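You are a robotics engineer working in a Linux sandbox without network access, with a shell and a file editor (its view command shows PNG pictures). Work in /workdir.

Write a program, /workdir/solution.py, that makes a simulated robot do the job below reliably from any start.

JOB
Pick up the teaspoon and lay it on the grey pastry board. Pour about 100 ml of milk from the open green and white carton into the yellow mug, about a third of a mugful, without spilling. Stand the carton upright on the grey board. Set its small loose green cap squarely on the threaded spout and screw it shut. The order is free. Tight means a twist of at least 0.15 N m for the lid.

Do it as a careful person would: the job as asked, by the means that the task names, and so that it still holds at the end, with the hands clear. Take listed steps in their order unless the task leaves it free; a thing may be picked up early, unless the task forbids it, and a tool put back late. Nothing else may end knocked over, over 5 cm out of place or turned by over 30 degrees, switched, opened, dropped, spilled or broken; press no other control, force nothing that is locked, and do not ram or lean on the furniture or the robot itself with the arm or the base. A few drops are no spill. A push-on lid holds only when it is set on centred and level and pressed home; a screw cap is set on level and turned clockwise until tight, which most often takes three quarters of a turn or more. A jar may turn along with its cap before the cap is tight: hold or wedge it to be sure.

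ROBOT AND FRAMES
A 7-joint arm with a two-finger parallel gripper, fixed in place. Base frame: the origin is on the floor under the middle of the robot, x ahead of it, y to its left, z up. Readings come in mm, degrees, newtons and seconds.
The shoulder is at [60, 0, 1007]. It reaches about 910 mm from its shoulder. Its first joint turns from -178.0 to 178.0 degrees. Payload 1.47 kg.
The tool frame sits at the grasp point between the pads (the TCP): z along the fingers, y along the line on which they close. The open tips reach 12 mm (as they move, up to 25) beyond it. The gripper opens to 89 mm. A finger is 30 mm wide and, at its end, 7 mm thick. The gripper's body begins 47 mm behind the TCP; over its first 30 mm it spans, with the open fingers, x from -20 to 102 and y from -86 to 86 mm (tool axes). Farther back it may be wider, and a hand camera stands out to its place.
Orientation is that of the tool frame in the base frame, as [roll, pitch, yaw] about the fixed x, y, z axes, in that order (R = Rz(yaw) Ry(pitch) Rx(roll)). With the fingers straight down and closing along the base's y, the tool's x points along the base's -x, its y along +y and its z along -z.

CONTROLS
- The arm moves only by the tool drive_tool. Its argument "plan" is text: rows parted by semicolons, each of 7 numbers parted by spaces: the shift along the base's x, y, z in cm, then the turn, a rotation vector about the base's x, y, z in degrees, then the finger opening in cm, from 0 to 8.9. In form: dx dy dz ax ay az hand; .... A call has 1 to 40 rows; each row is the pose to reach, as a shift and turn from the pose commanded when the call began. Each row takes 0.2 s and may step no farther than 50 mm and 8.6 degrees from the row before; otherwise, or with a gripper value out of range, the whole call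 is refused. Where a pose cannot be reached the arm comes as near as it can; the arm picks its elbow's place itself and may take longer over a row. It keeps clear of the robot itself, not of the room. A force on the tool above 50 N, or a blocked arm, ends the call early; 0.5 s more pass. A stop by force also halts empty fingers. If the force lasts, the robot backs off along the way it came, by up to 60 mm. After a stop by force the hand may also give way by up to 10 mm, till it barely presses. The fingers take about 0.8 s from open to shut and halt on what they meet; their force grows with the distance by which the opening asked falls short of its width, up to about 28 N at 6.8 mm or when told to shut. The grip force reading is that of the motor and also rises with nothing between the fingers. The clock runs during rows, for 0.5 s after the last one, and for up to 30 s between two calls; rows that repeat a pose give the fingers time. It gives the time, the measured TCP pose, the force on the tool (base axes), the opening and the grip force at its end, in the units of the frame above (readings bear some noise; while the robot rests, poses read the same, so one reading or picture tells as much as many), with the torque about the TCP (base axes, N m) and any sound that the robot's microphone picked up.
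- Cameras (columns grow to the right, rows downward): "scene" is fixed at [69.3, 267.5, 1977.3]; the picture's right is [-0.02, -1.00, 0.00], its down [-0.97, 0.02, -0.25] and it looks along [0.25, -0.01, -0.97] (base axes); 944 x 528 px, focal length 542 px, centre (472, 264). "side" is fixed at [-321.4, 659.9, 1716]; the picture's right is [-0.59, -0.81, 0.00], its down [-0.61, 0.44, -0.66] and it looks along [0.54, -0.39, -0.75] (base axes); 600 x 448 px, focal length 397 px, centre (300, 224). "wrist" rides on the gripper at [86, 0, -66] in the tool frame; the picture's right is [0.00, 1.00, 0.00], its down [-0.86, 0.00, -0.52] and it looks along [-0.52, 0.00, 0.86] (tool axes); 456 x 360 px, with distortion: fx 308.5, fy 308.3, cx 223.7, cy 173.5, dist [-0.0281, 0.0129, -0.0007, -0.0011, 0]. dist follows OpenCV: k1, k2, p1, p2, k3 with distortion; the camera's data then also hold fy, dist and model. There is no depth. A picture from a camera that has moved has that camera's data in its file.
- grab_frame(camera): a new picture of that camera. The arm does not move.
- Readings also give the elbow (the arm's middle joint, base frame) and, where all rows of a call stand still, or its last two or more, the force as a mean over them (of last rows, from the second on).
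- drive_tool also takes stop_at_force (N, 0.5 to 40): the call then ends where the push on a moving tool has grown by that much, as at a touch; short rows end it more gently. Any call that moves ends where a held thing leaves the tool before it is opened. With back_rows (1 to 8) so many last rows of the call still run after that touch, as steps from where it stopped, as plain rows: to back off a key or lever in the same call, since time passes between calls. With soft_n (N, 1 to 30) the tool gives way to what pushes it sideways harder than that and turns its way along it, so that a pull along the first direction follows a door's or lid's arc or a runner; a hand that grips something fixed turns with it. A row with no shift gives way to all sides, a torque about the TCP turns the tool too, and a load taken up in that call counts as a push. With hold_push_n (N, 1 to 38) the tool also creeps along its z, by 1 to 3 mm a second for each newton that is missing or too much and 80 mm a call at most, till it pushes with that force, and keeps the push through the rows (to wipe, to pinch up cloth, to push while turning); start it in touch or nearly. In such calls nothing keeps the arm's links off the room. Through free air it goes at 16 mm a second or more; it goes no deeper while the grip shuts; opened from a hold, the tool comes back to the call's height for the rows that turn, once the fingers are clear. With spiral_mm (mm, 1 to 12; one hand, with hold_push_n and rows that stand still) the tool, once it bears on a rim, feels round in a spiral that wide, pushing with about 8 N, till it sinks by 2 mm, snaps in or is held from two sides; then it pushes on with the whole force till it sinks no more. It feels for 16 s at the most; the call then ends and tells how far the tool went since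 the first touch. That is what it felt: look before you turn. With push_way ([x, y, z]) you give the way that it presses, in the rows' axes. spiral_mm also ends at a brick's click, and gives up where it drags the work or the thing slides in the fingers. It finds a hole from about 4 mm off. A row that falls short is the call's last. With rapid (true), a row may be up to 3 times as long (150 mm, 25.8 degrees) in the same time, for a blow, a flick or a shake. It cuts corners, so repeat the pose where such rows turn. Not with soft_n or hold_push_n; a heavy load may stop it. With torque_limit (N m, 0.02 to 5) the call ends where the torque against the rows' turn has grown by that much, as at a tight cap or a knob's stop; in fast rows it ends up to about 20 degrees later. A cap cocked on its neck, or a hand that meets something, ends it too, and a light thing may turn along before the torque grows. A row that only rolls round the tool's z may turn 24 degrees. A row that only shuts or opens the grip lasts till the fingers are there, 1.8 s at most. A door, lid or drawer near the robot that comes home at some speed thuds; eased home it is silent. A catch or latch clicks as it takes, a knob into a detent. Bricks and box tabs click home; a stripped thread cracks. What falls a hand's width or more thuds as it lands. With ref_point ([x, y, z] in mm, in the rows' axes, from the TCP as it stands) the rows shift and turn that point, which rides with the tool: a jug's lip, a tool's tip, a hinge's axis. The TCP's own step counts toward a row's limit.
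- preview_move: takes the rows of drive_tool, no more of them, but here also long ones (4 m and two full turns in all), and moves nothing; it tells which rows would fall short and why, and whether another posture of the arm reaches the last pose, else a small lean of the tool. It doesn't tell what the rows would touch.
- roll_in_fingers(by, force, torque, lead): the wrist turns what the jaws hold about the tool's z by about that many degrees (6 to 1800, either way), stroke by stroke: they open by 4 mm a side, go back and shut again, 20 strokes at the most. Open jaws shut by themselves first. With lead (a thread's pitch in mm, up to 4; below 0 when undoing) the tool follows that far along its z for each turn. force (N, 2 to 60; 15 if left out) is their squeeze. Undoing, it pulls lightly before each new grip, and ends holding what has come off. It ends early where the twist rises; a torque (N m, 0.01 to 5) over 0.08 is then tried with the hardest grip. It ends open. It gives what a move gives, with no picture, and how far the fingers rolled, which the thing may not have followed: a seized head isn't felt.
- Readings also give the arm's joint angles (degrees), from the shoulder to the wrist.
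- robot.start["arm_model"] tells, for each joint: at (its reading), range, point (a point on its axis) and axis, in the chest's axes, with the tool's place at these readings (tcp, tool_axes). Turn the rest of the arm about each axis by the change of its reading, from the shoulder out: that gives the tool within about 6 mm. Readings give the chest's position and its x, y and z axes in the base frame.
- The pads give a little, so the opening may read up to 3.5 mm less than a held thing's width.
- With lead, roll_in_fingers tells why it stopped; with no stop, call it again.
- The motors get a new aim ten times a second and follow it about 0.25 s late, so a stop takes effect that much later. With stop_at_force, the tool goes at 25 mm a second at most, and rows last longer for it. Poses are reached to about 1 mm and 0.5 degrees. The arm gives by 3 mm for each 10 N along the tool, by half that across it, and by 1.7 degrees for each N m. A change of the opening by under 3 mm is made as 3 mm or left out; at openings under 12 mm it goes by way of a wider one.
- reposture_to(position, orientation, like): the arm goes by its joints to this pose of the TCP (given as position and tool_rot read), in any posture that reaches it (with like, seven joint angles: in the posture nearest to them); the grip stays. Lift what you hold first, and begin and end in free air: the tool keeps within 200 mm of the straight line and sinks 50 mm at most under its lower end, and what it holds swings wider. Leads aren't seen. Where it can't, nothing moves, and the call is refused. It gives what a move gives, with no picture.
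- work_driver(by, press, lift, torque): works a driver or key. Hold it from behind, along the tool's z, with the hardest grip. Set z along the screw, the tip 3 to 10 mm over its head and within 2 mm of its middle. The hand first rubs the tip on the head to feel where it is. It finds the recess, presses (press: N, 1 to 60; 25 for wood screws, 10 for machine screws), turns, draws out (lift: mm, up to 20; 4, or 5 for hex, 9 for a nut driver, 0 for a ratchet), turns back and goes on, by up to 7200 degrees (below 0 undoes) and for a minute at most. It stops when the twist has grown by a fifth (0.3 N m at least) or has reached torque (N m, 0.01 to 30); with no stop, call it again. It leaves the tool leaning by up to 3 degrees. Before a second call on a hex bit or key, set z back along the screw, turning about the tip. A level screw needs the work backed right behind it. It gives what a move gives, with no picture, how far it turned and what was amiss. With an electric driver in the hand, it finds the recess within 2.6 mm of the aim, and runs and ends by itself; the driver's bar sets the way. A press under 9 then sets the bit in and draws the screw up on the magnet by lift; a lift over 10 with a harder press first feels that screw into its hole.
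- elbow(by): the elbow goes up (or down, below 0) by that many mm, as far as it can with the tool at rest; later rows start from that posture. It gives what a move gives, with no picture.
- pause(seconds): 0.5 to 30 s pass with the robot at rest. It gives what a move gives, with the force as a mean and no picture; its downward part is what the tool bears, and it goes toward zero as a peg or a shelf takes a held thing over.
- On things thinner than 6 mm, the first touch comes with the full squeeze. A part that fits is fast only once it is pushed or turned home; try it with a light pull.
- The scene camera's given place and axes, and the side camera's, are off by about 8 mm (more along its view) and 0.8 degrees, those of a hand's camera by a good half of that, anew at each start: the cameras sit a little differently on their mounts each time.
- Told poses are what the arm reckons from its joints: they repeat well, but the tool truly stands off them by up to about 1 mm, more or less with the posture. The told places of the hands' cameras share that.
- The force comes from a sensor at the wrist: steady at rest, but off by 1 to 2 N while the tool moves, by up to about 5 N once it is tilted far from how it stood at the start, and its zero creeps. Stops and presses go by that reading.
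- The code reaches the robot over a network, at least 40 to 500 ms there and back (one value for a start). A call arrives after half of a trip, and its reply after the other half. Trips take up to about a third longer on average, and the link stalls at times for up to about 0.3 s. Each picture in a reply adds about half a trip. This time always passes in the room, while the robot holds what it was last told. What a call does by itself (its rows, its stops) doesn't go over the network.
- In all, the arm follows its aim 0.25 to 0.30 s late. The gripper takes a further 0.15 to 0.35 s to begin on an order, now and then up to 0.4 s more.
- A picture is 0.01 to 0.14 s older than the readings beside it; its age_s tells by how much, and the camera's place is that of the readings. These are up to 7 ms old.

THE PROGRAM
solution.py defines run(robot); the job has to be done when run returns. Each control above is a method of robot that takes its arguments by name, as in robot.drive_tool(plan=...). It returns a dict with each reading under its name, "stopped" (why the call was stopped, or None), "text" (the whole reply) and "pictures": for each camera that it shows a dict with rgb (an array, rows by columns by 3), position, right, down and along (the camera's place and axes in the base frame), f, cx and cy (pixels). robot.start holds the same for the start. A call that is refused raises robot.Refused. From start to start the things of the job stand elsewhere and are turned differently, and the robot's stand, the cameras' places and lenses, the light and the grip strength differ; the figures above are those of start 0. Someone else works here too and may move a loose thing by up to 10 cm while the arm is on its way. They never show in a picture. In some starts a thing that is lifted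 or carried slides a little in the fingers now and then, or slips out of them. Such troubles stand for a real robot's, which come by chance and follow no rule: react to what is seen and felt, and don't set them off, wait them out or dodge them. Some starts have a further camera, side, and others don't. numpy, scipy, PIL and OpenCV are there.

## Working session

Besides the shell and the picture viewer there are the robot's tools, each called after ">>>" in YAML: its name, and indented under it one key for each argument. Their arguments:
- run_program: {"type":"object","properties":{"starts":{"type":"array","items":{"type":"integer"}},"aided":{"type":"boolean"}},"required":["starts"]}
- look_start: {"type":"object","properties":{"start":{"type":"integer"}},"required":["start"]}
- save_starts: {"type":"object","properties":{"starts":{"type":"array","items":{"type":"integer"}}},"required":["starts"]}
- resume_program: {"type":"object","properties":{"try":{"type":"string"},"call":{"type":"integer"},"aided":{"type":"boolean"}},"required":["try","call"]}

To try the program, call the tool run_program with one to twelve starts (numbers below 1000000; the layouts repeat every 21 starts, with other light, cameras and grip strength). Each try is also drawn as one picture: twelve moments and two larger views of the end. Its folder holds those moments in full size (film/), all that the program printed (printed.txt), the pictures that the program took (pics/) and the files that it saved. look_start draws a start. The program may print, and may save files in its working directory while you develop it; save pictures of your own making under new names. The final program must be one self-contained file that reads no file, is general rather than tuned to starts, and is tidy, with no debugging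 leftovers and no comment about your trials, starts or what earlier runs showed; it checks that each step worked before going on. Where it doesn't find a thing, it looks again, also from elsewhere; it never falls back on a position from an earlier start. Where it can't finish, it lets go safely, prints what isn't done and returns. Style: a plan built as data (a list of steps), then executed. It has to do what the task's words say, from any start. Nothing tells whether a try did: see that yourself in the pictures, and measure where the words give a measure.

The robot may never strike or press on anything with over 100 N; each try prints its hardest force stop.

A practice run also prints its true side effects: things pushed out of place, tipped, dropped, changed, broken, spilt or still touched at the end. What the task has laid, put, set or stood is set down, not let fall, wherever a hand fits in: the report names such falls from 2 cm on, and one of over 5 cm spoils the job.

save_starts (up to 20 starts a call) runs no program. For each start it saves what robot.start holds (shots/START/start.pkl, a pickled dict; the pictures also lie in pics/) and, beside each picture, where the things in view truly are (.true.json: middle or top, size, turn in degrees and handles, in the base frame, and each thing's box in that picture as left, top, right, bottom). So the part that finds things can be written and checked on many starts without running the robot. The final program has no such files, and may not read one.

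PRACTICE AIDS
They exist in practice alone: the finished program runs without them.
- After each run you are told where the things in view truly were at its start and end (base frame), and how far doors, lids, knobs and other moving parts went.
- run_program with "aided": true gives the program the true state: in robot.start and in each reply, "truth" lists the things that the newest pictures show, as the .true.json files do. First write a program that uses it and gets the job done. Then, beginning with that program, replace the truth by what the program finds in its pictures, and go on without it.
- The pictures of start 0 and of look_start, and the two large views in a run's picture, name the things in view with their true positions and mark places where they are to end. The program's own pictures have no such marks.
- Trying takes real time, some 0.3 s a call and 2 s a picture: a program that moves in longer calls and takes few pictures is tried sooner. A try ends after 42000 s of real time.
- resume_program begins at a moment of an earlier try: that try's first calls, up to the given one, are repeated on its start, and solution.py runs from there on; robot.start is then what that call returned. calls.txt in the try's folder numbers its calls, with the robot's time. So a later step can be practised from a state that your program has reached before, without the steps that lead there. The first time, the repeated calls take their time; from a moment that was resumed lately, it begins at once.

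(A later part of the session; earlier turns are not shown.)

```bash
cd /workdir; ls; wc -l src/*
```

```text
build.sh
cal0.py
dev.py
dump.py
e1.py
e2.py
e3.py
e4.py
e5.py
e6.py
e7.py
e8.py
explib.py
fix1.npy
fixes.pkl
kin.py
lg.py
mk.sh
mont.py
patch.py
per.py
pics
runs
shots
show.py
solution.py
src
start0
t_board.py
t_cal.py
t_find.py
t_misc.py
t_off.py
t_off2.py
t_sp2.py
t_spoon.py
truthlib.py
v
x_cap.py
   92 src/a_head.py
  193 src/b_view.py
  219 src/c_find.py
  129 src/d_arm.py
  702 src/e_job.py
   74 src/w_dev.py
 1409 total
```

```bash
cd /workdir; cat src/a_head.py src/b_view.py; cat build.sh patch.py lg.py show.py
```

```text
"""Lay the teaspoon on the board, pour 100 ml of milk, stand the carton on the board and cap it.

Lengths are in mm, angles in degrees and forces in newtons, all in the robot's base frame.
"""
import warnings

import cv2
import numpy as np
from scipy.optimize import least_squares, minimize
from scipy.spatial.transform import Rotation

# The furniture and the things.
WORKTOP = 845.0
BOARD_LENGTH, BOARD_WIDTH, BOARD_THICKNESS = 500.0, 250.0, 7.0
BOARD_TOP = WORKTOP + BOARD_THICKNESS
CARTON_HALF, CARTON_ROOF, CARTON_HEIGHT = 34.5, 220.0, 233.0
FLANGE_RADIUS, FLANGE_HEIGHT, SPOUT_RADIUS = 16.0, 222.0, 10.0
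MUG_RADIUS, MUG_BORE, MUG_RIM, MUG_FLOOR = 39.0, 35.0, WORKTOP + 84.0, WORKTOP + 5.0
CAP_RADIUS, CAP_HEIGHT, CAP_SINK = 13.5, 11.0, 4.7
SPOON_HALF = 70.0

# Along and across the board, from its middle: the worktop's corners, and the bread box and the bottles
# behind the board as rounded boxes (middle, half sizes, rounding, top).
WORKTOP_CORNERS = (-305.0, -130.0), (530.0, 390.0)
FIXTURES = [((130, 235), (180, 125), 0, WORKTOP + 162), ((-170, 290), (70, 70), 35, WORKTOP + 290)]

# The hand.
WRIST_LENGTH, WRIST_OFFSET, ARM_SPAN = 247.0, 76.0, 620.0
CAMERA_PLACE, CAMERA_SIGHT = np.array([86.0, 0.0, -66.0]), np.array([-0.5165, 0.0, 0.8563])
CAMERA_LEAN = 31.0              # leaning so far, the hand's camera looks straight down
HAND_BALLS = np.array([(0, y, z, 20) for y in (-25, 25) for z in (0, -30)]  # x, y, z, radius in the tool's axes
                      + [(x, y, -70, 25) for x, y in ((0, -60), (0, 0), (0, 60), (45, 0), (80, -20), (80, 20))]
                      + [(0, 0, z, 60) for z in (-130, -190, -250)], float)
TIP_REACH = 24.5                # the nearly shut fingertips beyond the tool's point
OPEN, SHUT = 89.0, 0.0
CARTON_OPENING = 61.0           # squeezes enough to hold the carton, and does not crush it
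SPOON_OPENING, CAP_OPENING = 24.0, 45.0
TOP_GRIP_HEIGHT = 197.0         # over the carton's foot
SIDE_GRIP_HEIGHT, SIDE_GRIP_SHORT = 105.0, 7.0
CLEAR_HEIGHT = WORKTOP + 305.0  # the fingers pass over the standing carton

# The job. Places are along and across the board, from its middle.
CARTON_PLACE, SPOON_PLACE = (150.0, -15.0), (-70.0, 10.0)
SIDE_GRIP_TURN = 20.0           # from the board's long direction
MILK_WANTED, MILK_LEAST = 100.0, 82.0
ML_PER_NEWTON, EMPTY_CARTON_WEIGHT = 99.0, 0.3
CAP_TORQUE, CAP_PRESS = 0.2, 25.0

UP = np.array([0.0, 0.0, 1.0])


class Failed(Exception):
    """A step could not be done."""


# ---------------------------------------------------------------- geometry

def unit(vector):
    return np.asarray(vector, float) / np.linalg.norm(vector)


def heading(azimuth):
    """Level unit vectors for one azimuth or for an array of them."""
    angle = np.radians(azimuth)
    return np.stack([np.cos(angle), np.sin(angle), np.zeros_like(angle)], -1)


def azimuth_of(vector):
    return np.degrees(np.arctan2(vector[1], vector[0]))


def nearest_angle(angle, near, period):
    """The angle, changed by whole periods, that lies nearest to another."""
    return near + (angle - near + period / 2) % period - period / 2


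def at_height(point, z):
    return np.array([point[0], point[1], z], float)


def level_distance(a, b):
    return np.hypot(a[0] - b[0], a[1] - b[1])


def turn(axis, degrees):
    return Rotation.from_rotvec(unit(axis) * np.radians(degrees)).as_matrix()


def hand_axes(azimuth, lean=0.0):
    """Tool axes with the camera toward the azimuth, the fingers leaning that way from straight down."""
    return np.c_[heading(azimuth), heading(azimuth - 90), -UP] @ turn([0, 1, 0], lean)


# ---------------------------------------------------------------- pictures

def ramp(value, low, high):
    return np.clip((value - low) / (high - low), 0, 1)


class View:
    """A picture with its camera. The correction is a shift and a turn in the camera's own axes."""

    def __init__(self, picture, correction=np.zeros(6)):
        left, _, right = np.linalg.svd(np.c_[picture["right"], picture["down"], picture["along"]])
        told = left @ right
        self.axes = told @ Rotation.from_rotvec(np.radians(correction[3:])).as_matrix()
        self.place = np.array(picture["position"]) + told @ correction[:3]
        self.matrix = np.array([[picture["f"], 0, picture["cx"]],
                                [0, picture.get("fy", picture["f"]), picture["cy"]], [0, 0, 1.0]])
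        self.distortion = np.array(picture.get("dist", np.zeros(5)), float)
        self.pixels = picture["rgb"]

    def colour(self):
        return cv2.GaussianBlur(self.pixels.astype(np.float32), (0, 0), 0.6)

    def shade(self):
        return np.log(self.colour().mean(2) + 12)

    def green(self):
        r, g, b = cv2.split(self.colour())
        return ramp((g - np.maximum(r, b)) / (g + 15), 0.1, 0.3)

    def white(self):
        return self.colour().min(2) / 120

    def colourless(self):
        r, g, b = cv2.split(self.colour())
        return ((r + b) / 2 - g) / 35

    def yellow(self):
        r, _, b = cv2.split(self.colour())
        return ramp(r - b, 15, 150)

    def project(self, points):
        local = (np.asarray(points, float) - self.place) @ self.axes
        x, y = np.moveaxis(np.clip(local[..., :2] / np.maximum(local[..., 2:], 1e-3), -2, 2), -1, 0)
        k1, k2, p1, p2, k3 = self.distortion
        r2 = x * x + y * y
        gain = 1 + r2 * (k1 + r2 * (k2 + r2 * k3))
        bent = np.stack([x * gain + 2 * p1 * x * y + p2 * (r2 + 2 * x * x),
                         y * gain + p1 * (r2 + 2 * y * y) + 2 * p2 * x * y], -1)
        return bent * np.diag(self.matrix)[:2] + self.matrix[:2, 2]

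    def on_plane(self, pixels, point, normal=UP):
        """Where the rays through these pixels meet a plane."""
        ideal = cv2.undistortPoints(np.asarray(pixels, float).reshape(-1, 1, 2), self.matrix, self.distortion)
        rays = np.c_[ideal.reshape(-1, 2), np.ones(len(ideal))] @ self.axes.T
        return self.place + rays * ((point - self.place) @ normal / (rays @ normal))[:, None]

    def sample(self, image, points):
        """The image's values at a two-dimensional array of points, and which of them are in the picture."""
        u, v = np.moveaxis(self.project(points).astype(np.float32), -1, 0)
        seen = (u > 1) & (u < image.shape[1] - 2) & (v > 1) & (v < image.shape[0] - 2)
        return cv2.remap(image, u, v, cv2.INTER_LINEAR, borderMode=cv2.BORDER_REPLICATE), seen


def grid(centre, half, step, azimuth=0.0):
    """A level square of points; columns run along the azimuth."""
    ticks = np.arange(-round(half / step), round(half / step) + 1) * step
    return centre + ticks[None, :, None] * heading(azimuth) + ticks[:, None, None] * heading(azimuth + 90)


def masked_mean(values, seen, mask):
    """The mean under a sliding mask, and the share of the mask that is in the picture."""
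    kernel = (mask / mask.sum()).astype(np.float32)
    share, total = (cv2.filter2D(image.astype(np.float32), -1, kernel, borderType=cv2.BORDER_CONSTANT)
                    for image in (seen, values * seen))
    return total / np.maximum(share, 1e-3), share


def peak(scores, points):
    index = np.unravel_index(np.argmax(scores), scores.shape)
    return float(scores[index]), points[index]


def best_ring(view, image, centre, half, filled, empty):
    """Score and place of the spot where the image is high in one ring and low in another."""
    step = 1.5
    reach = max(filled[1], empty[1])
    points = grid(centre, half + reach, step)
    values, seen = view.sample(image, points)
    radius = np.linalg.norm(grid(np.zeros(3), reach, step), axis=2)
    high, high_share = masked_mean(values, seen, (radius >= filled[0]) & (radius <= filled[1]))
    low, low_share = masked_mean(values, seen, (radius >= empty[0]) & (radius <= empty[1]))
    usable = (high_share > 0.6) & (low_share > 0.6) & (np.linalg.norm(points - centre, axis=2) <= half)
    return peak((high - low) * usable, points)


def edge_offsets(view, image, starts, outward, reach):
    """How far along each line the image falls most steeply, and whether that edge is a clear one."""
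    offsets = np.arange(-reach, reach + 0.01, 0.125)
    values, seen = view.sample(image, starts[:, None] + outward[:, None] * offsets[None, :, None])
    smooth = cv2.GaussianBlur(values, (25, 1), 4)
    fall = smooth[:, :-8] - smooth[:, 8:]
    return offsets[4:-4][fall.argmax(1)], (fall.max(1) > 0.15) & seen.all(1)


def fit_outline(view, image, centre, rings, azimuths=np.arange(0, 360, 4.0)):
    """Place a round thing, given as (radius, height over the centre) rings, so that the image falls
    along its outline. Returns its centre and the share of the outline that fits. Only a whole
    outline may come out a little larger or smaller than given."""
    outward = heading(azimuths)
    growth = float(np.ptp(azimuths) > 270)
    margin = share = 0.0
    for reach in (5.0, 2.5):
        edges = np.array([centre + height * UP + radius * outward for radius, height in rings])
        edges = view.place + (edges - view.place) * (centre[2] - view.place[2]) / (edges[..., 2:] - view.place[2])
        outline = edges[np.sum(edges * outward, 2).argmax(0), np.arange(len(outward))]
        offsets, clear = edge_offsets(view, image, outline + margin * outward, outward, reach)
        if clear.sum() < 10:
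            return centre, 0.0
        fit = least_squares(lambda x: (offsets - outward[:, :2] @ x[:2] - growth * x[2])[clear], np.zeros(3),
                            loss="cauchy", f_scale=reach / 8)
        centre, margin = centre + np.r_[fit.x[:2], 0], margin + growth * fit.x[2]
        share = np.sum(np.abs(fit.fun) < 1.0) / len(outward)
    DEBUG.append((offsets,clear)); DEBUG.append(margin)
    return centre, share * (abs(margin) < 2.5)
DEBUG=[]


# ---------------------------------------------------------------- the hand camera's true mount

def worktop_matches(views, centre, reach):
    """Rows (view, other view, pixel, other pixel) for speckles of the worktop that two views share."""
    half, size = 260, 16
    points = grid(centre, half, 1.0)
    maps = []
    for view in views:
        shade, seen = view.sample(view.shade(), points)
        detail = cv2.GaussianBlur(shade, (0, 0), 0.8) - cv2.GaussianBlur(shade, (0, 0), 6)
        maps.append((detail * seen, cv2.erode(seen.astype(np.uint8), np.ones((2 * size + 1,) * 2))))
    wide = size + reach
    spots = [(y, x) for y in range(wide, 2 * half - wide, 24) for x in range(wide, 2 * half - wide, 24)]
    rows = []
    for i, (first, first_seen) in enumerate(maps):
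        for j, (second, second_seen) in enumerate(maps[:i]):
            for y, x in spots:
                patch = first[y - size:y + size + 1, x - size:x + size + 1]
                if not (first_seen[y, x] and second_seen[y, x]) or patch.std() < 0.04:
                    continue
                shift = distinct_match(second[y - wide:y + wide + 1, x - wide:x + wide + 1], patch)
                if shift is not None:
                    rows.append((i, j, *views[i].project(points[y, x]),
                                 *views[j].project(points[y, x] + np.r_[shift, 0])))
    return np.array(rows).reshape(-1, 6)


def distinct_match(window, patch):
    """The patch's shift from the middle of the window, if it matches at one place only."""
    scores = cv2.matchTemplate(window, patch, cv2.TM_CCOEFF_NORMED)
    _, top, _, (x, y) = cv2.minMaxLoc(scores)
    last = len(scores) - 1
    others = scores.copy()
    others[max(y - 4, 0):y + 5, max(x - 4, 0):x + 5] = 0
    if top < 0.7 or others.max() > 0.7 * top or not (0 < x < last and 0 < y < last):
        return None
    fine = [0.5 * (a - b) / (a - 2 * top + b)
            for a, b in ((scores[y, x - 1], scores[y, x + 1]), (scores[y - 1, x], scores[y + 1, x]))]
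    return np.array([x, y]) + fine - last / 2


def calibrate_hand_camera(pictures, centre):
    """The correction of the camera's mount that makes all pictures agree on the worktop's pattern."""
    correction = np.zeros(6)
    for reach in (26, 8):
        rows = worktop_matches([View(picture, correction) for picture in pictures], centre, reach)
        if len(rows) < 30:
            return None

        def mismatch(trial):
            gaps = np.zeros((len(rows), 3))
            for index, picture in enumerate(pictures):
                view = View(picture, trial)
                for side, sign in ((0, 1), (1, -1)):
                    own = rows[:, side] == index
                    if own.any():
                        gaps[own] += sign * view.on_plane(rows[own, 2 + 2 * side:4 + 2 * side], centre)
            return np.r_[gaps[:, :2].ravel(), trial[:3] / 8, trial[3:]]

        for loss, scale in (("soft_l1", 5.0), ("cauchy", 0.7)):
            fit = least_squares(mismatch, correction, loss=loss, f_scale=scale)
            correction = fit.x
    DEBUG.append((len(rows),np.median(np.abs(fit.fun))))
    return correction if np.median(np.abs(fit.fun)) < 0.8 else None

#!/bin/bash
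# build.sh dry|wet|final [extra file]
cd /workdir
if [ "$1" = final ]; then cat src/a_head.py src/b_view.py src/c_find.py src/d_arm.py src/e_job.py | grep -v DEBUG > solution.py
else
 cat src/a_head.py src/b_view.py src/c_find.py src/d_arm.py src/e_job.py > solution.py
 if [ "$1" = dry ]; then echo "DRY = True" >> solution.py; else echo "DRY = False" >> solution.py; fi
 cat src/w_dev.py $2 >> solution.py
fi
cat src/a_head.py src/b_view.py src/c_find.py > per.py
python3 -c "import solution" && python3 -m pyflakes solution.py 2>/dev/null | head
A,B,C,D,E=['/workdir/src/'+n for n in ('a_head.py','b_view.py','c_find.py','d_arm.py','e_job.py')]
def sub(f,a,b,cnt=1):
    s=open(f).read(); assert s.count(a)==cnt,(f,a,s.count(a)); open(f,'w').write(s.replace(a,b))
def between(f,a,b,new):
    s=open(f).read(); assert s.count(a)==1,(a,s.count(a)); i=s.index(a); j=s.index(b,i+1); open(f,'w').write(s[:i]+new+s[j:])
import sys
from dev import *
def fmt(d):
    if isinstance(d,tuple): return '('+' '.join(x if isinstance(x,str) else ('%.2f'%x if np.ndim(x)==0 and x is not None else str(x)) for x in d)+')'
    return '%.2f'%d
L=log(sys.argv[1]); flt=sys.argv[2]; 
T={}
for l in L:
    r=l['r']
    for t in r.get('truth') or []: T[t['name']]=t
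    if (flt[0].isdigit() and int(flt)<=l['n']<=int(sys.argv[3])) or (not flt[0].isdigit() and any(a in l['stack'] for a in flt.split(','))):
        s=''
        if 'position' in r:
            s='%s F%s tz%.2f w%.1f J7 %.0f'%(np.array(r['position']),np.array(r['wrist_force']),r['ft_torque'][2],r['gripper_width'],r['joint angles'][6])
            if r['stopped']: s+=' STOP '+r['stopped'][11:45]
            if 'lid' in T and 'milk carton' in T and ('cap' in l['stack']):
                a,b=T['lid'],T['milk carton']; s+=' | cap-box %s t%d box %s y%d t%d rel %d'%(np.array(a['centre'])-b['centre'],a['tilt'],b['centre'][:2],b['yaw'],b['tilt'],(b['yaw']-a['yaw'])%360)
        print(l['n'],'<'.join(l['stack'].split('<')[:3])[:44],s,' '.join(fmt(d) for d in l['debug'][-3:]))
import sys
from dev import *
d=sys.argv[1]; P=pics(d)
sel=[p for p in P if (len(sys.argv)<3 or any(a in p['tag'] for a in sys.argv[2].split(',')))]
a,b=(int(sys.argv[3]),int(sys.argv[4])) if len(sys.argv)>4 else (0,12)
sel=sel[a:b]
for p in sel: print(p['n'],p['cam'],p['tag'],p['tcp'])
mont([cv2.resize(bgr(p),(456,360)) if p['cam']!='wrist' else bgr(p) for p in sel],'v/show.png',4,1.0 if len(sel)<=8 else 0.85,[f"{p['n']} {p['tag']}" for p in sel])
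```

```bash
cd /workdir; cat src/c_find.py
```

```text
# ---------------------------------------------------------------- finding the things

def find_board(view, centre, half, azimuths):
    """Score, middle and long direction of the smooth grey board within its border of dark worktop."""
    step = 5.0
    colour, shade = view.colour(), view.shade()
    tint = np.ptp(cv2.GaussianBlur(colour, (0, 0), 2), axis=2) / (colour.max(2) + 15)
    grain = cv2.GaussianBlur(np.abs(shade - cv2.GaussianBlur(shade, (0, 0), 3)), (0, 0), 2.5)
    broad = cv2.GaussianBlur(shade, (0, 0), 2.5)
    neutral = 1 - ramp(tint, 0.2, 0.35)
    smooth = neutral * (1 - ramp(grain, 0.03, 0.06)) * ramp(broad, 4.0, 4.3) * (1 - ramp(broad, 5.3, 5.45))
    speckled = neutral * ramp(grain, 0.04, 0.07) * (1 - ramp(broad, 4.6, 4.9))
    points = grid(at_height(centre, BOARD_TOP), half + 320, step)
    inner, seen = view.sample(smooth, points)
    outer, _ = view.sample(speckled, points)
    offsets = grid(np.zeros(3), 320, step)
    near = np.linalg.norm(points[..., :2] - centre[:2], axis=2) <= half
    best = (-1.0, None, None)
    for azimuth in azimuths:
        beyond = np.maximum(np.abs(offsets @ heading(azimuth)) - BOARD_LENGTH / 2,
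                            np.abs(offsets @ heading(azimuth + 90)) - BOARD_WIDTH / 2)
        inside, share = masked_mean(inner - outer, seen, beyond < -5)
        border, _ = masked_mean(outer - inner, seen, (beyond > 0) & (beyond < 25))
        score, place = peak((inside + border) * np.minimum(share / 0.8, 1) * near, points)
        if score > best[0]:
            best = (score, place, azimuth)
    return best


def find_carton(view, centre, half, floor):
    """The foot's middle and a side's direction, from the green roof and the white flange on it."""
    green = view.green()
    score, middle = best_ring(view, green, at_height(centre, floor + FLANGE_HEIGHT), half, (19, 30), (0, 13))
    if score < 0.7:
        return None
    middle, share = fit_outline(view, 1 - green, middle,
                                [(FLANGE_RADIUS, 0), (SPOUT_RADIUS, CARTON_HEIGHT - FLANGE_HEIGHT)])
    if share < 0.5:
        return None
    azimuths = np.arange(0, 360, 0.5)
    along = np.linspace(-27, 27, 28)[None, :, None] * heading(azimuths + 90)[:, None]
    roof = at_height(middle, floor + CARTON_ROOF) + along
    contrast = sum(sign * view.sample(green, roof + (CARTON_HALF - sign * gap) * heading(azimuths)[:, None])[0]
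                   for sign in (1, -1) for gap in (1.5, 3.0, 5.0))
    sides = cv2.GaussianBlur(np.tile(contrast.mean(1), 2)[None], (0, 0), 3)[0, 90:810].reshape(4, -1).sum(0)
    DEBUG.append((score,share))
    return at_height(middle, floor), azimuths[90 + sides.argmax()]


def find_capped_carton(view, centre, half, floor):
    """The foot's middle, from the thin ring of the flange that shows round the cap."""
    green = view.green()
    score, middle = best_ring(view, green, at_height(centre, floor + FLANGE_HEIGHT), half, (19, 31), (38, 48))
    if score < 0.6:
        return None
    middle, share = fit_outline(view, 1 - green, middle, [(FLANGE_RADIUS, 0)])
    DEBUG.append((score,share))
    return at_height(middle, floor) if share > 0.3 else None


def printed_side(views, foot, azimuth):
    """Of the carton's two side directions, the one whose faces have no green ear folded onto them."""
    ears = [0.0, 0.0]
    for view in views:
        for quarter in range(4):
            normal = heading(azimuth + 90 * quarter)
            middle = foot + CARTON_HALF * normal + (CARTON_ROOF - 16) * UP
            slant = unit(view.place - middle) @ normal
            patch = middle + np.linspace(-6, 6, 5)[:, None, None] * UP \
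                + np.linspace(-6, 6, 5)[None, :, None] * np.cross(UP, normal)
            green, seen = view.sample(view.green(), patch)
            if slant > 0.15 and seen.all():
                ears[quarter % 2] += slant ** 2 * (green.mean() - 0.5)
    return azimuth + 90 * (ears[0] > ears[1])


def spot_mug(view, centre, half):
    """Roughly the middle of the mug's rim, seen from above."""
    score, middle = best_ring(view, view.yellow(), at_height(centre, MUG_RIM), half, (35, 39), (42, 48))
    DEBUG.append(score)
    return middle if score > 0.42 else None


def find_mug(view, centre, half):
    """The middle of the mug's rim, seen from above."""
    middle = spot_mug(view, centre, half)
    if middle is None:
        return None
    middle, share = fit_outline(view, view.yellow(), middle, [(MUG_RADIUS, 0), (MUG_RADIUS - 1, MUG_FLOOR - MUG_RIM)])
    DEBUG.append(("mug",share))
    return middle if share > 0.45 else None


def find_cap(view, centre, half, floor):
    """The middle of the loose cap's foot."""
    green = view.green()
    score, middle = best_ring(view, green, at_height(centre, floor + CAP_HEIGHT - 3), half, (0, 12), (17, 25))
    if score < 0.65:
        return None
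    middle, share = fit_outline(view, green, middle, [(CAP_RADIUS, 2), (CAP_RADIUS, 3 - CAP_HEIGHT)])
    DEBUG.append((score,share))
    return at_height(middle, floor) if share > 0.5 else None


def cap_offset(view, foot):
    """How far the held cap seems to be from the spout's axis, taking it to rest on the spout's rim,
    and whether that is how a cap looks that has sunk over the spout."""
    toward = azimuth_of(view.place - foot)
    for image in (view.colourless(), view.white()):
        flange, flange_share = fit_outline(view, image, foot + FLANGE_HEIGHT * UP, [(FLANGE_RADIUS, -0.7)],
                                           toward + np.arange(-70, 71, 2.0))
        axis = at_height(flange, foot[2] + CARTON_HEIGHT)
        cap, cap_share = fit_outline(view, -image, axis, [(CAP_RADIUS, 0)], toward + np.arange(-50, 51, 2.0))
        DEBUG.append(('capoff', flange_share, cap_share, (cap - axis) @ heading(toward), (cap - axis) @ heading(toward - 90)))
        if min(flange_share, cap_share) > 0.5:
            sunk = axis + (view.place - axis) * CAP_SINK / (view.place[2] - axis[2] + CAP_SINK)
            return cap - axis, level_distance(cap, sunk) < 1.2
    return None, False


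def find_spoon(view, centre, half, z, allowed=lambda points: True):
    """Middle and bowl direction of the spoon: a long bar, not yellow, unlike what lies on both sides."""
    step = 2
    colour, shade = cv2.cvtColor(view.colour() / 255, cv2.COLOR_RGB2Lab) * np.float32([0.5, 1, 1]), view.shade()
    grain = np.clip(300 * np.abs(shade - cv2.GaussianBlur(shade, (0, 0), 4)), 7, 20)
    layers = np.dstack([colour, cv2.medianBlur(grain.astype(np.uint8), 61).astype(np.float32)])
    best = (0.0, None, None)
    for azimuth in np.arange(0, 180, 2.0):
        points = grid(at_height(centre, z), half + SPOON_HALF + 20, step, azimuth)
        values, seen = view.sample(layers, points)
        values = cv2.blur(values, (7, 1))
        steel = seen * (1 - ramp(values[..., 2], 38, 50))
        handle, bowl = (cv2.blur(ridge(values[..., :3], gap // step, values[..., 3]) * steel, (5, width))
                        for gap, width in ((10, 3), (20, 7)))
        near = (np.linalg.norm(points[..., :2] - centre[:2], axis=2) <= half) & allowed(points)
        for sign in (1, -1):
            parts = [np.roll(handle, -sign * along // step, 1) for along in range(-60, 25, 14)]
            parts += [np.roll(bowl, -sign * along // step, 1) for along in (42, 56)]
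            whole = np.exp(np.mean(np.log(np.array(parts) + 0.02), 0))
            score, place = peak((whole - 0.1 * np.roll(handle, sign * 82 // step, 1)) * near, points)
            if score > best[0]:
                best = (score, place, azimuth + 90 - 90 * sign)
    DEBUG.append(('spoon', best[0]))
    return best[1:] if best[0] > 0.68 else None


def ridge(colours, gap, enough):
    """From 0 to 1, how far each colour differs from those so many rows above and below it."""
    sides = [np.linalg.norm(colours - np.roll(colours, shift, 0), axis=2) for shift in (gap, -gap)]
    return np.minimum(np.minimum(*sides) / enough, 1)


def milk_volume(view, mug):
    """Millilitres in the mug, from the dark line where the milk meets its far wall."""
    step = 0.25
    away = azimuth_of(mug - view.place) + np.arange(-50, 51, 2.0)
    heights = np.arange(MUG_FLOOR - 8, MUG_RIM - 15, step)
    shade, _ = view.sample(view.shade(), at_height(mug, 0) + heights[:, None, None] * UP + MUG_BORE * heading(away))
    shade = cv2.GaussianBlur(shade, (0, 0), 2)
    gap = int(6 / step)
    dip = np.median(np.minimum(shade[:-2 * gap], shade[2 * gap:]) - shade[gap:-gap], 1)
    DEBUG.append((dip.max(),heights[gap + dip.argmax()]))
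    if dip.max() < 0.08:
        return None
    return np.pi * MUG_BORE ** 2 * (heights[gap + dip.argmax()] - MUG_FLOOR) / 1000


def mug_shift(before, after, mug):
    """How far the mug moved between two pictures of a fixed camera; None where it is hidden."""
    step, reach = 2.0, 130
    middle = at_height(mug, MUG_RIM - 25)
    patch, seen = before.sample(before.yellow(), grid(middle, 60, step))
    if not seen.all() or patch.std() < 0.15:
        return None
    window, _ = after.sample(after.yellow(), grid(middle, 60 + reach, step))
    misfit, _, spot, _ = cv2.minMaxLoc(cv2.matchTemplate(window, patch, cv2.TM_SQDIFF) / np.sum(patch ** 2))
    DEBUG.append(('mugshift', misfit, np.linalg.norm(np.array(spot) * step - reach)))
    return np.linalg.norm(np.array(spot) * step - reach) if misfit < 0.4 else None


class Print:
    """The print on the held carton's near face, by which the hand camera sees the carton slide."""

    def __init__(self, view, position, axes):
        x, y = np.meshgrid(np.arange(22, 80, 0.5), np.arange(-22, 22.1, 0.5))
        self.face = np.dstack([x, y, np.full_like(x, SIDE_GRIP_SHORT - CARTON_HALF)])
        self.last = np.zeros(4)
        self.pattern, self.seen = self.ink(view, view.shade(), position, axes, self.last)

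    def ink(self, view, shade, position, axes, slide):
        points = self.face @ turn([0, 1, 0], slide[3]).T + slide[:3]
        values, seen = view.sample(shade, position + points @ axes.T)
        return cv2.GaussianBlur(values, (0, 0), 1.6) - cv2.GaussianBlur(values, (0, 0), 8), seen

    def slide(self, view, position, axes):
        """The carton's shift in the tool's axes and its turn about the closing line; None if it is not found."""
        shade = view.shade()

        def unlikeness(slide):
            pattern, seen = self.ink(view, shade, position, axes, slide)
            both = seen & self.seen
            a, b = pattern[both], self.pattern[both]
            return 1 - min(both.mean() / 0.5, 1) * (a @ b) / (np.linalg.norm(a) * np.linalg.norm(b) + 1e-6)

        guesses = [self.last]
        for good_enough in (0.03, 0.25):
            fits = [minimize(unlikeness, guess, method="Nelder-Mead", options={
                "initial_simplex": guess + np.vstack([np.zeros(4), np.eye(4)]), "xatol": 0.1, "fatol": 1e-3})
                for guess in guesses]
            best = min(fits, key=lambda fit: fit.fun)
            DEBUG.append(best.fun)
            if best.fun < good_enough:
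                self.last = best.x
                return best.x
            guesses = [best.x] + sorted((np.array([x, 0.0, z, angle]) for x in range(-12, 13, 3) for z in range(-12, 13, 3)
                                         for angle in range(-15, 16, 3)), key=unlikeness)[:5]
        return None
```

```bash
cd /workdir; cat src/d_arm.py; cat src/w_dev.py
```

```text
# ---------------------------------------------------------------- the arm

def eased(count):
    return (1 - np.cos(np.linspace(0, np.pi, count + 1)[1:])) / 2


class Arm:
    """Moves in the base frame, each checked against the reading that it ends with."""

    def __init__(self, robot):
        self.robot = robot
        self.reading = robot.start
        self.opening = OPEN
        self.shoulder = np.add(robot.start["chest position"], robot.start["arm_model"]["point"][1])

    @property
    def position(self):
        return np.array(self.reading["position"], float)

    @property
    def axes(self):
        return Rotation.from_euler("xyz", self.reading["tool_rot"], degrees=True).as_matrix()

    @property
    def roll(self):
        """The last joint's angle; it grows as the hand, pointing down, turns clockwise."""
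        return self.reading["joint angles"][6]

    @property
    def width(self):
        return self.reading["gripper_width"]

    def outward(self, point):
        return azimuth_of(point - self.shoulder)

    def within_reach(self, position, axes):
        wrist = position - WRIST_LENGTH * axes[:, 2] - self.shoulder
        along = wrist @ axes[:, 2]
        return np.hypot(np.linalg.norm(wrist - along * axes[:, 2]) - WRIST_OFFSET, along) <= ARM_SPAN

    def pulled_in(self, position, axes):
        """The position, brought toward the shoulder as far as the arm needs to reach it."""
        inward = -heading(self.outward(position))
        trials = [position + distance * inward for distance in range(0, 300, 5)]
        return next((trial for trial in trials if self.within_reach(trial, axes)), position)

    def follow(self, poses, **options):
        """Drive through the poses, one a row. Returns why the arm stopped early, or None."""
        for first in range(0, len(poses), 40):
            position, axes = self.position, self.axes
            rows = [(*(place - position) / 10, *Rotation.from_matrix(turned @ axes.T).as_rotvec(degrees=True),
                     self.opening / 10) for place, turned in poses[first:first + 40]]
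            plan = "; ".join(" ".join(f"{number:.3f}" for number in row) for row in rows)
            self.reading = self.robot.drive_tool(plan=plan, **options)
            if self.reading["stopped"]:
                return self.reading["stopped"]
        return None

    def line(self, position, axes, step, spin):
        """Eased poses on a straight line; the hand turns the way round that its last joint allows."""
        start, start_axes = self.position, self.axes
        swing = nearest_angle(self.outward(position - WRIST_LENGTH * axes[:, 2])
                              - self.outward(start - WRIST_LENGTH * start_axes[:, 2]), 0, 360)
        yaw = nearest_angle(azimuth_of(axes[:, 1]) - azimuth_of(start_axes[:, 1]), self.roll + swing, 360)
        rest = Rotation.from_matrix((turn(UP, yaw) @ start_axes).T @ axes).as_rotvec()
        angle = abs(yaw) + np.degrees(np.linalg.norm(rest))
        count = int(np.pi / 2 * max(np.linalg.norm(position - start) / step, angle / spin)) + 1
        return [(start + share * (position - start),
                 turn(UP, share * yaw) @ start_axes @ Rotation.from_rotvec(share * rest).as_matrix())
                for share in eased(count)]

    def move(self, position, axes=None, step=45.0, spin=8.0, **options):
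        axes = self.axes if axes is None else axes
        stop = self.follow(self.line(position, axes, step, spin), **options)
        turn_left = np.degrees(Rotation.from_matrix(self.axes.T @ axes).magnitude())
        if np.linalg.norm(self.position - position) > 8 or turn_left > 4:
            raise Failed(f"the hand did not get where it was sent ({stop or 'out of reach'})")

    def rise(self, z):
        if self.position[2] < z:
            self.move(self.pulled_in(at_height(self.position, z), self.axes), step=35)

    def lower_to_touch(self, lowest, step, force):
        """Go straight down until something is felt. Returns whether it was."""
        start = self.position
        heights = np.linspace(start[2], lowest, max(int((start[2] - lowest) / step), 0) + 2)[1:]
        return self.follow([(at_height(start, z), self.axes) for z in heights], stop_at_force=force) is not None

    def hold_still(self, rows, **options):
        return self.follow([(self.position, self.axes)] * rows, **options)

    def grip(self, opening):
        self.opening = opening
        self.hold_still(2)

    def twist(self, degrees, spin, press, torque):
        """Turn clockwise about the vertical under a press, and ease the press off again.
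        Returns how far the hand went and whether the turn met that torque."""
        self.hold_still(5, hold_push_n=press)
        axes, roll = self.axes, self.roll
        angles = np.linspace(0, degrees, int(np.ceil(abs(degrees) / spin)) + 1)[1:]
        stop = self.follow([(self.position, turn(-UP, angle) @ axes) for angle in angles],
                           hold_push_n=press, torque_limit=torque)
        resisted = "torque" in (stop or "") or abs(self.reading["ft_torque"][2]) > 0.9 * torque
        turned = nearest_angle(azimuth_of(axes[:, 1]) - azimuth_of(self.axes[:, 1]), self.roll - roll, 360)
        if not stop:
            self.hold_still(8, hold_push_n=1)
        return turned, resisted

    def weigh(self, seconds=1.0):
        """The downward load on the hand; only its changes mean anything."""
        self.reading = self.robot.pause(seconds=seconds)
        return -self.reading["mean force"][2]

    def unfold(self, position, axes):
        """Go to the pose by the joints, into the plain elbow-up posture."""
        outward = self.outward(position)
        roll = nearest_angle(outward - azimuth_of(axes[:, 1]) - 90, 0, 360)
        try:
            self.reading = self.robot.reposture_to(
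                position=position.tolist(), like=[outward, 0, 0, 100, 0, 75, roll],
                orientation=Rotation.from_matrix(axes).as_euler("xyz", degrees=True).tolist())
        except self.robot.Refused:
            self.move(position, axes)

    def picture(self, camera="wrist"):
        return self.robot.grab_frame(camera=camera)["pictures"][camera]


# ======================================================== DEV WRAPPER
import pickle, sys, time, traceback
np.set_printoptions(precision=1, suppress=True, linewidth=170)
def _truth(r):
    t = r.get('truth') or []
    if isinstance(t, dict): t = t.get('things', sum((v if isinstance(v, list) else v.get('things', []) for v in t.values()), []))
    return {x['name']: x for x in t}
def _stack():
    f = sys._getframe(2); out = []
    while f:
        if f.f_code.co_name in ('carry_out',): break
        out.append(f.f_code.co_name); f = f.f_back
    return '<'.join(o for o in out if o not in ('picture', 'follow', '<lambda>', '<genexpr>', '<dictcomp>'))
class Spy:
    def __init__(s, r):
        s.r = r; s.start = r.start; s.Refused = r.Refused; s.T = _truth(r.start); s.n = 0; s.log = []; s.last = r.start; s.rel = None
        for c, p in r.start['pictures'].items(): s.keep(p, c, 'start', r.start)
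    def keep(s, p, c, tag, r):
        p = dict(p); p.update(cam=c, tag=tag, n=s.n, truth=dict(s.T), tcp=s.last['position'], rot=s.last['tool_rot'], width=s.last['gripper_width'])
        pickle.dump(p, open('pics.pkl', 'ab'))
    def __getattr__(s, k):
        def f(**kw):
            st = _stack(); dbg = [d for d in DEBUG if not (isinstance(d, tuple) and isinstance(d[0], np.ndarray))]; del DEBUG[:]
            for d in dbg:
                if isinstance(d, tuple) and d[0] in (('flow', 'milk') if not DRY else ()): print('  ', d[0], np.round(np.array(d[1:], float), 1))
                if isinstance(d, tuple) and d[0] == 'capoff': print('   capoff z%.1f %.2f %.2f | %.2f %.2f' % (s.last['position'][2], *d[1:]))
            try: r = getattr(s.r, k)(**kw)
            except s.Refused as e:
                print('  REFUSED', s.n, k, st, e); raise
            s.n += 1; T = _truth(r)
            s.log.append(dict(n=s.n, k=k, stack=st, kw=kw, debug=dbg, r={a: b for a, b in r.items() if a != 'pictures'}))
            if 'position' in r: s.last = r
            held = s.last['gripper_force'] > 5
            if 'position' in r:
                R = Rotation.from_euler('xyz', r['tool_rot'], degrees=True).as_matrix()
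                for n in ('teaspoon', 'milk carton', 'mug', 'lid', 'pastry board'):
                    if n in T and n in s.T and not held and 'grip<' not in st:
                        d = np.array(T[n]['centre']) - s.T[n]['centre']
                        if np.abs(d).max() > 3 and (n in s.seen_free): print('  !! moved', n, d, 'call', s.n, st)
                s.seen_free = {n for n in T} if not held else set()
                if r['stopped'] and not any(x in st for x in ('lower_to_touch', 'twist')): print('  stop', s.n, st, r['stopped'][:110])
                if r.get('heard'): print('  heard', s.n, st, r['heard'])
            s.T.update(T)
            if k == 'grab_frame': s.keep(r['pictures'][kw['camera']], kw['camera'], st, r)
            hook = globals().get('HOOK')
            return hook(s, k, st, kw, r) if hook else r
        return f
    seen_free = set()
if DRY:
    Pour.onset = staticmethod(lambda w: 80.0)
    def _flow(self, amount, onset):
        self.job.milk += amount
        return amount
    Pour.flow = _flow
    _mv = milk_volume
    milk_volume = lambda view, mug: 100.0
_carry = carry_out
def carry_out(job, name, step, tries):
    ok = _carry(job, name, step, tries)
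    s = job.robot; T = s.T; msg = ''
    try:
        if T:
            if job.carton: msg += ' carton %s' % (job.carton[0] - T['milk carton']['centre'])[:2]
            if job.mug is not None: msg += ' mug %s' % (job.mug - T['mug']['centre'] + 19.5 * heading(T['mug']['yaw']))[:2]
            if job.spoon: msg += ' spoon %s' % (job.spoon[0] - T['teaspoon']['centre'])[:2]
    except Exception as e: msg += repr(e)
    if not ok or name in ('check the result',): print('[%d %.0fs] %s %s%s' % (s.n, s.last['clock'], name, 'ok' if ok else 'FAILED', msg), 'turned %.0f' % job.cap_turned if job.cap_turned else '')
    return ok
_run = run
def run(robot):
    spy = Spy(robot)
    try: _run(spy)
    finally: pickle.dump(spy.log, open('log.pkl', 'wb'))
```

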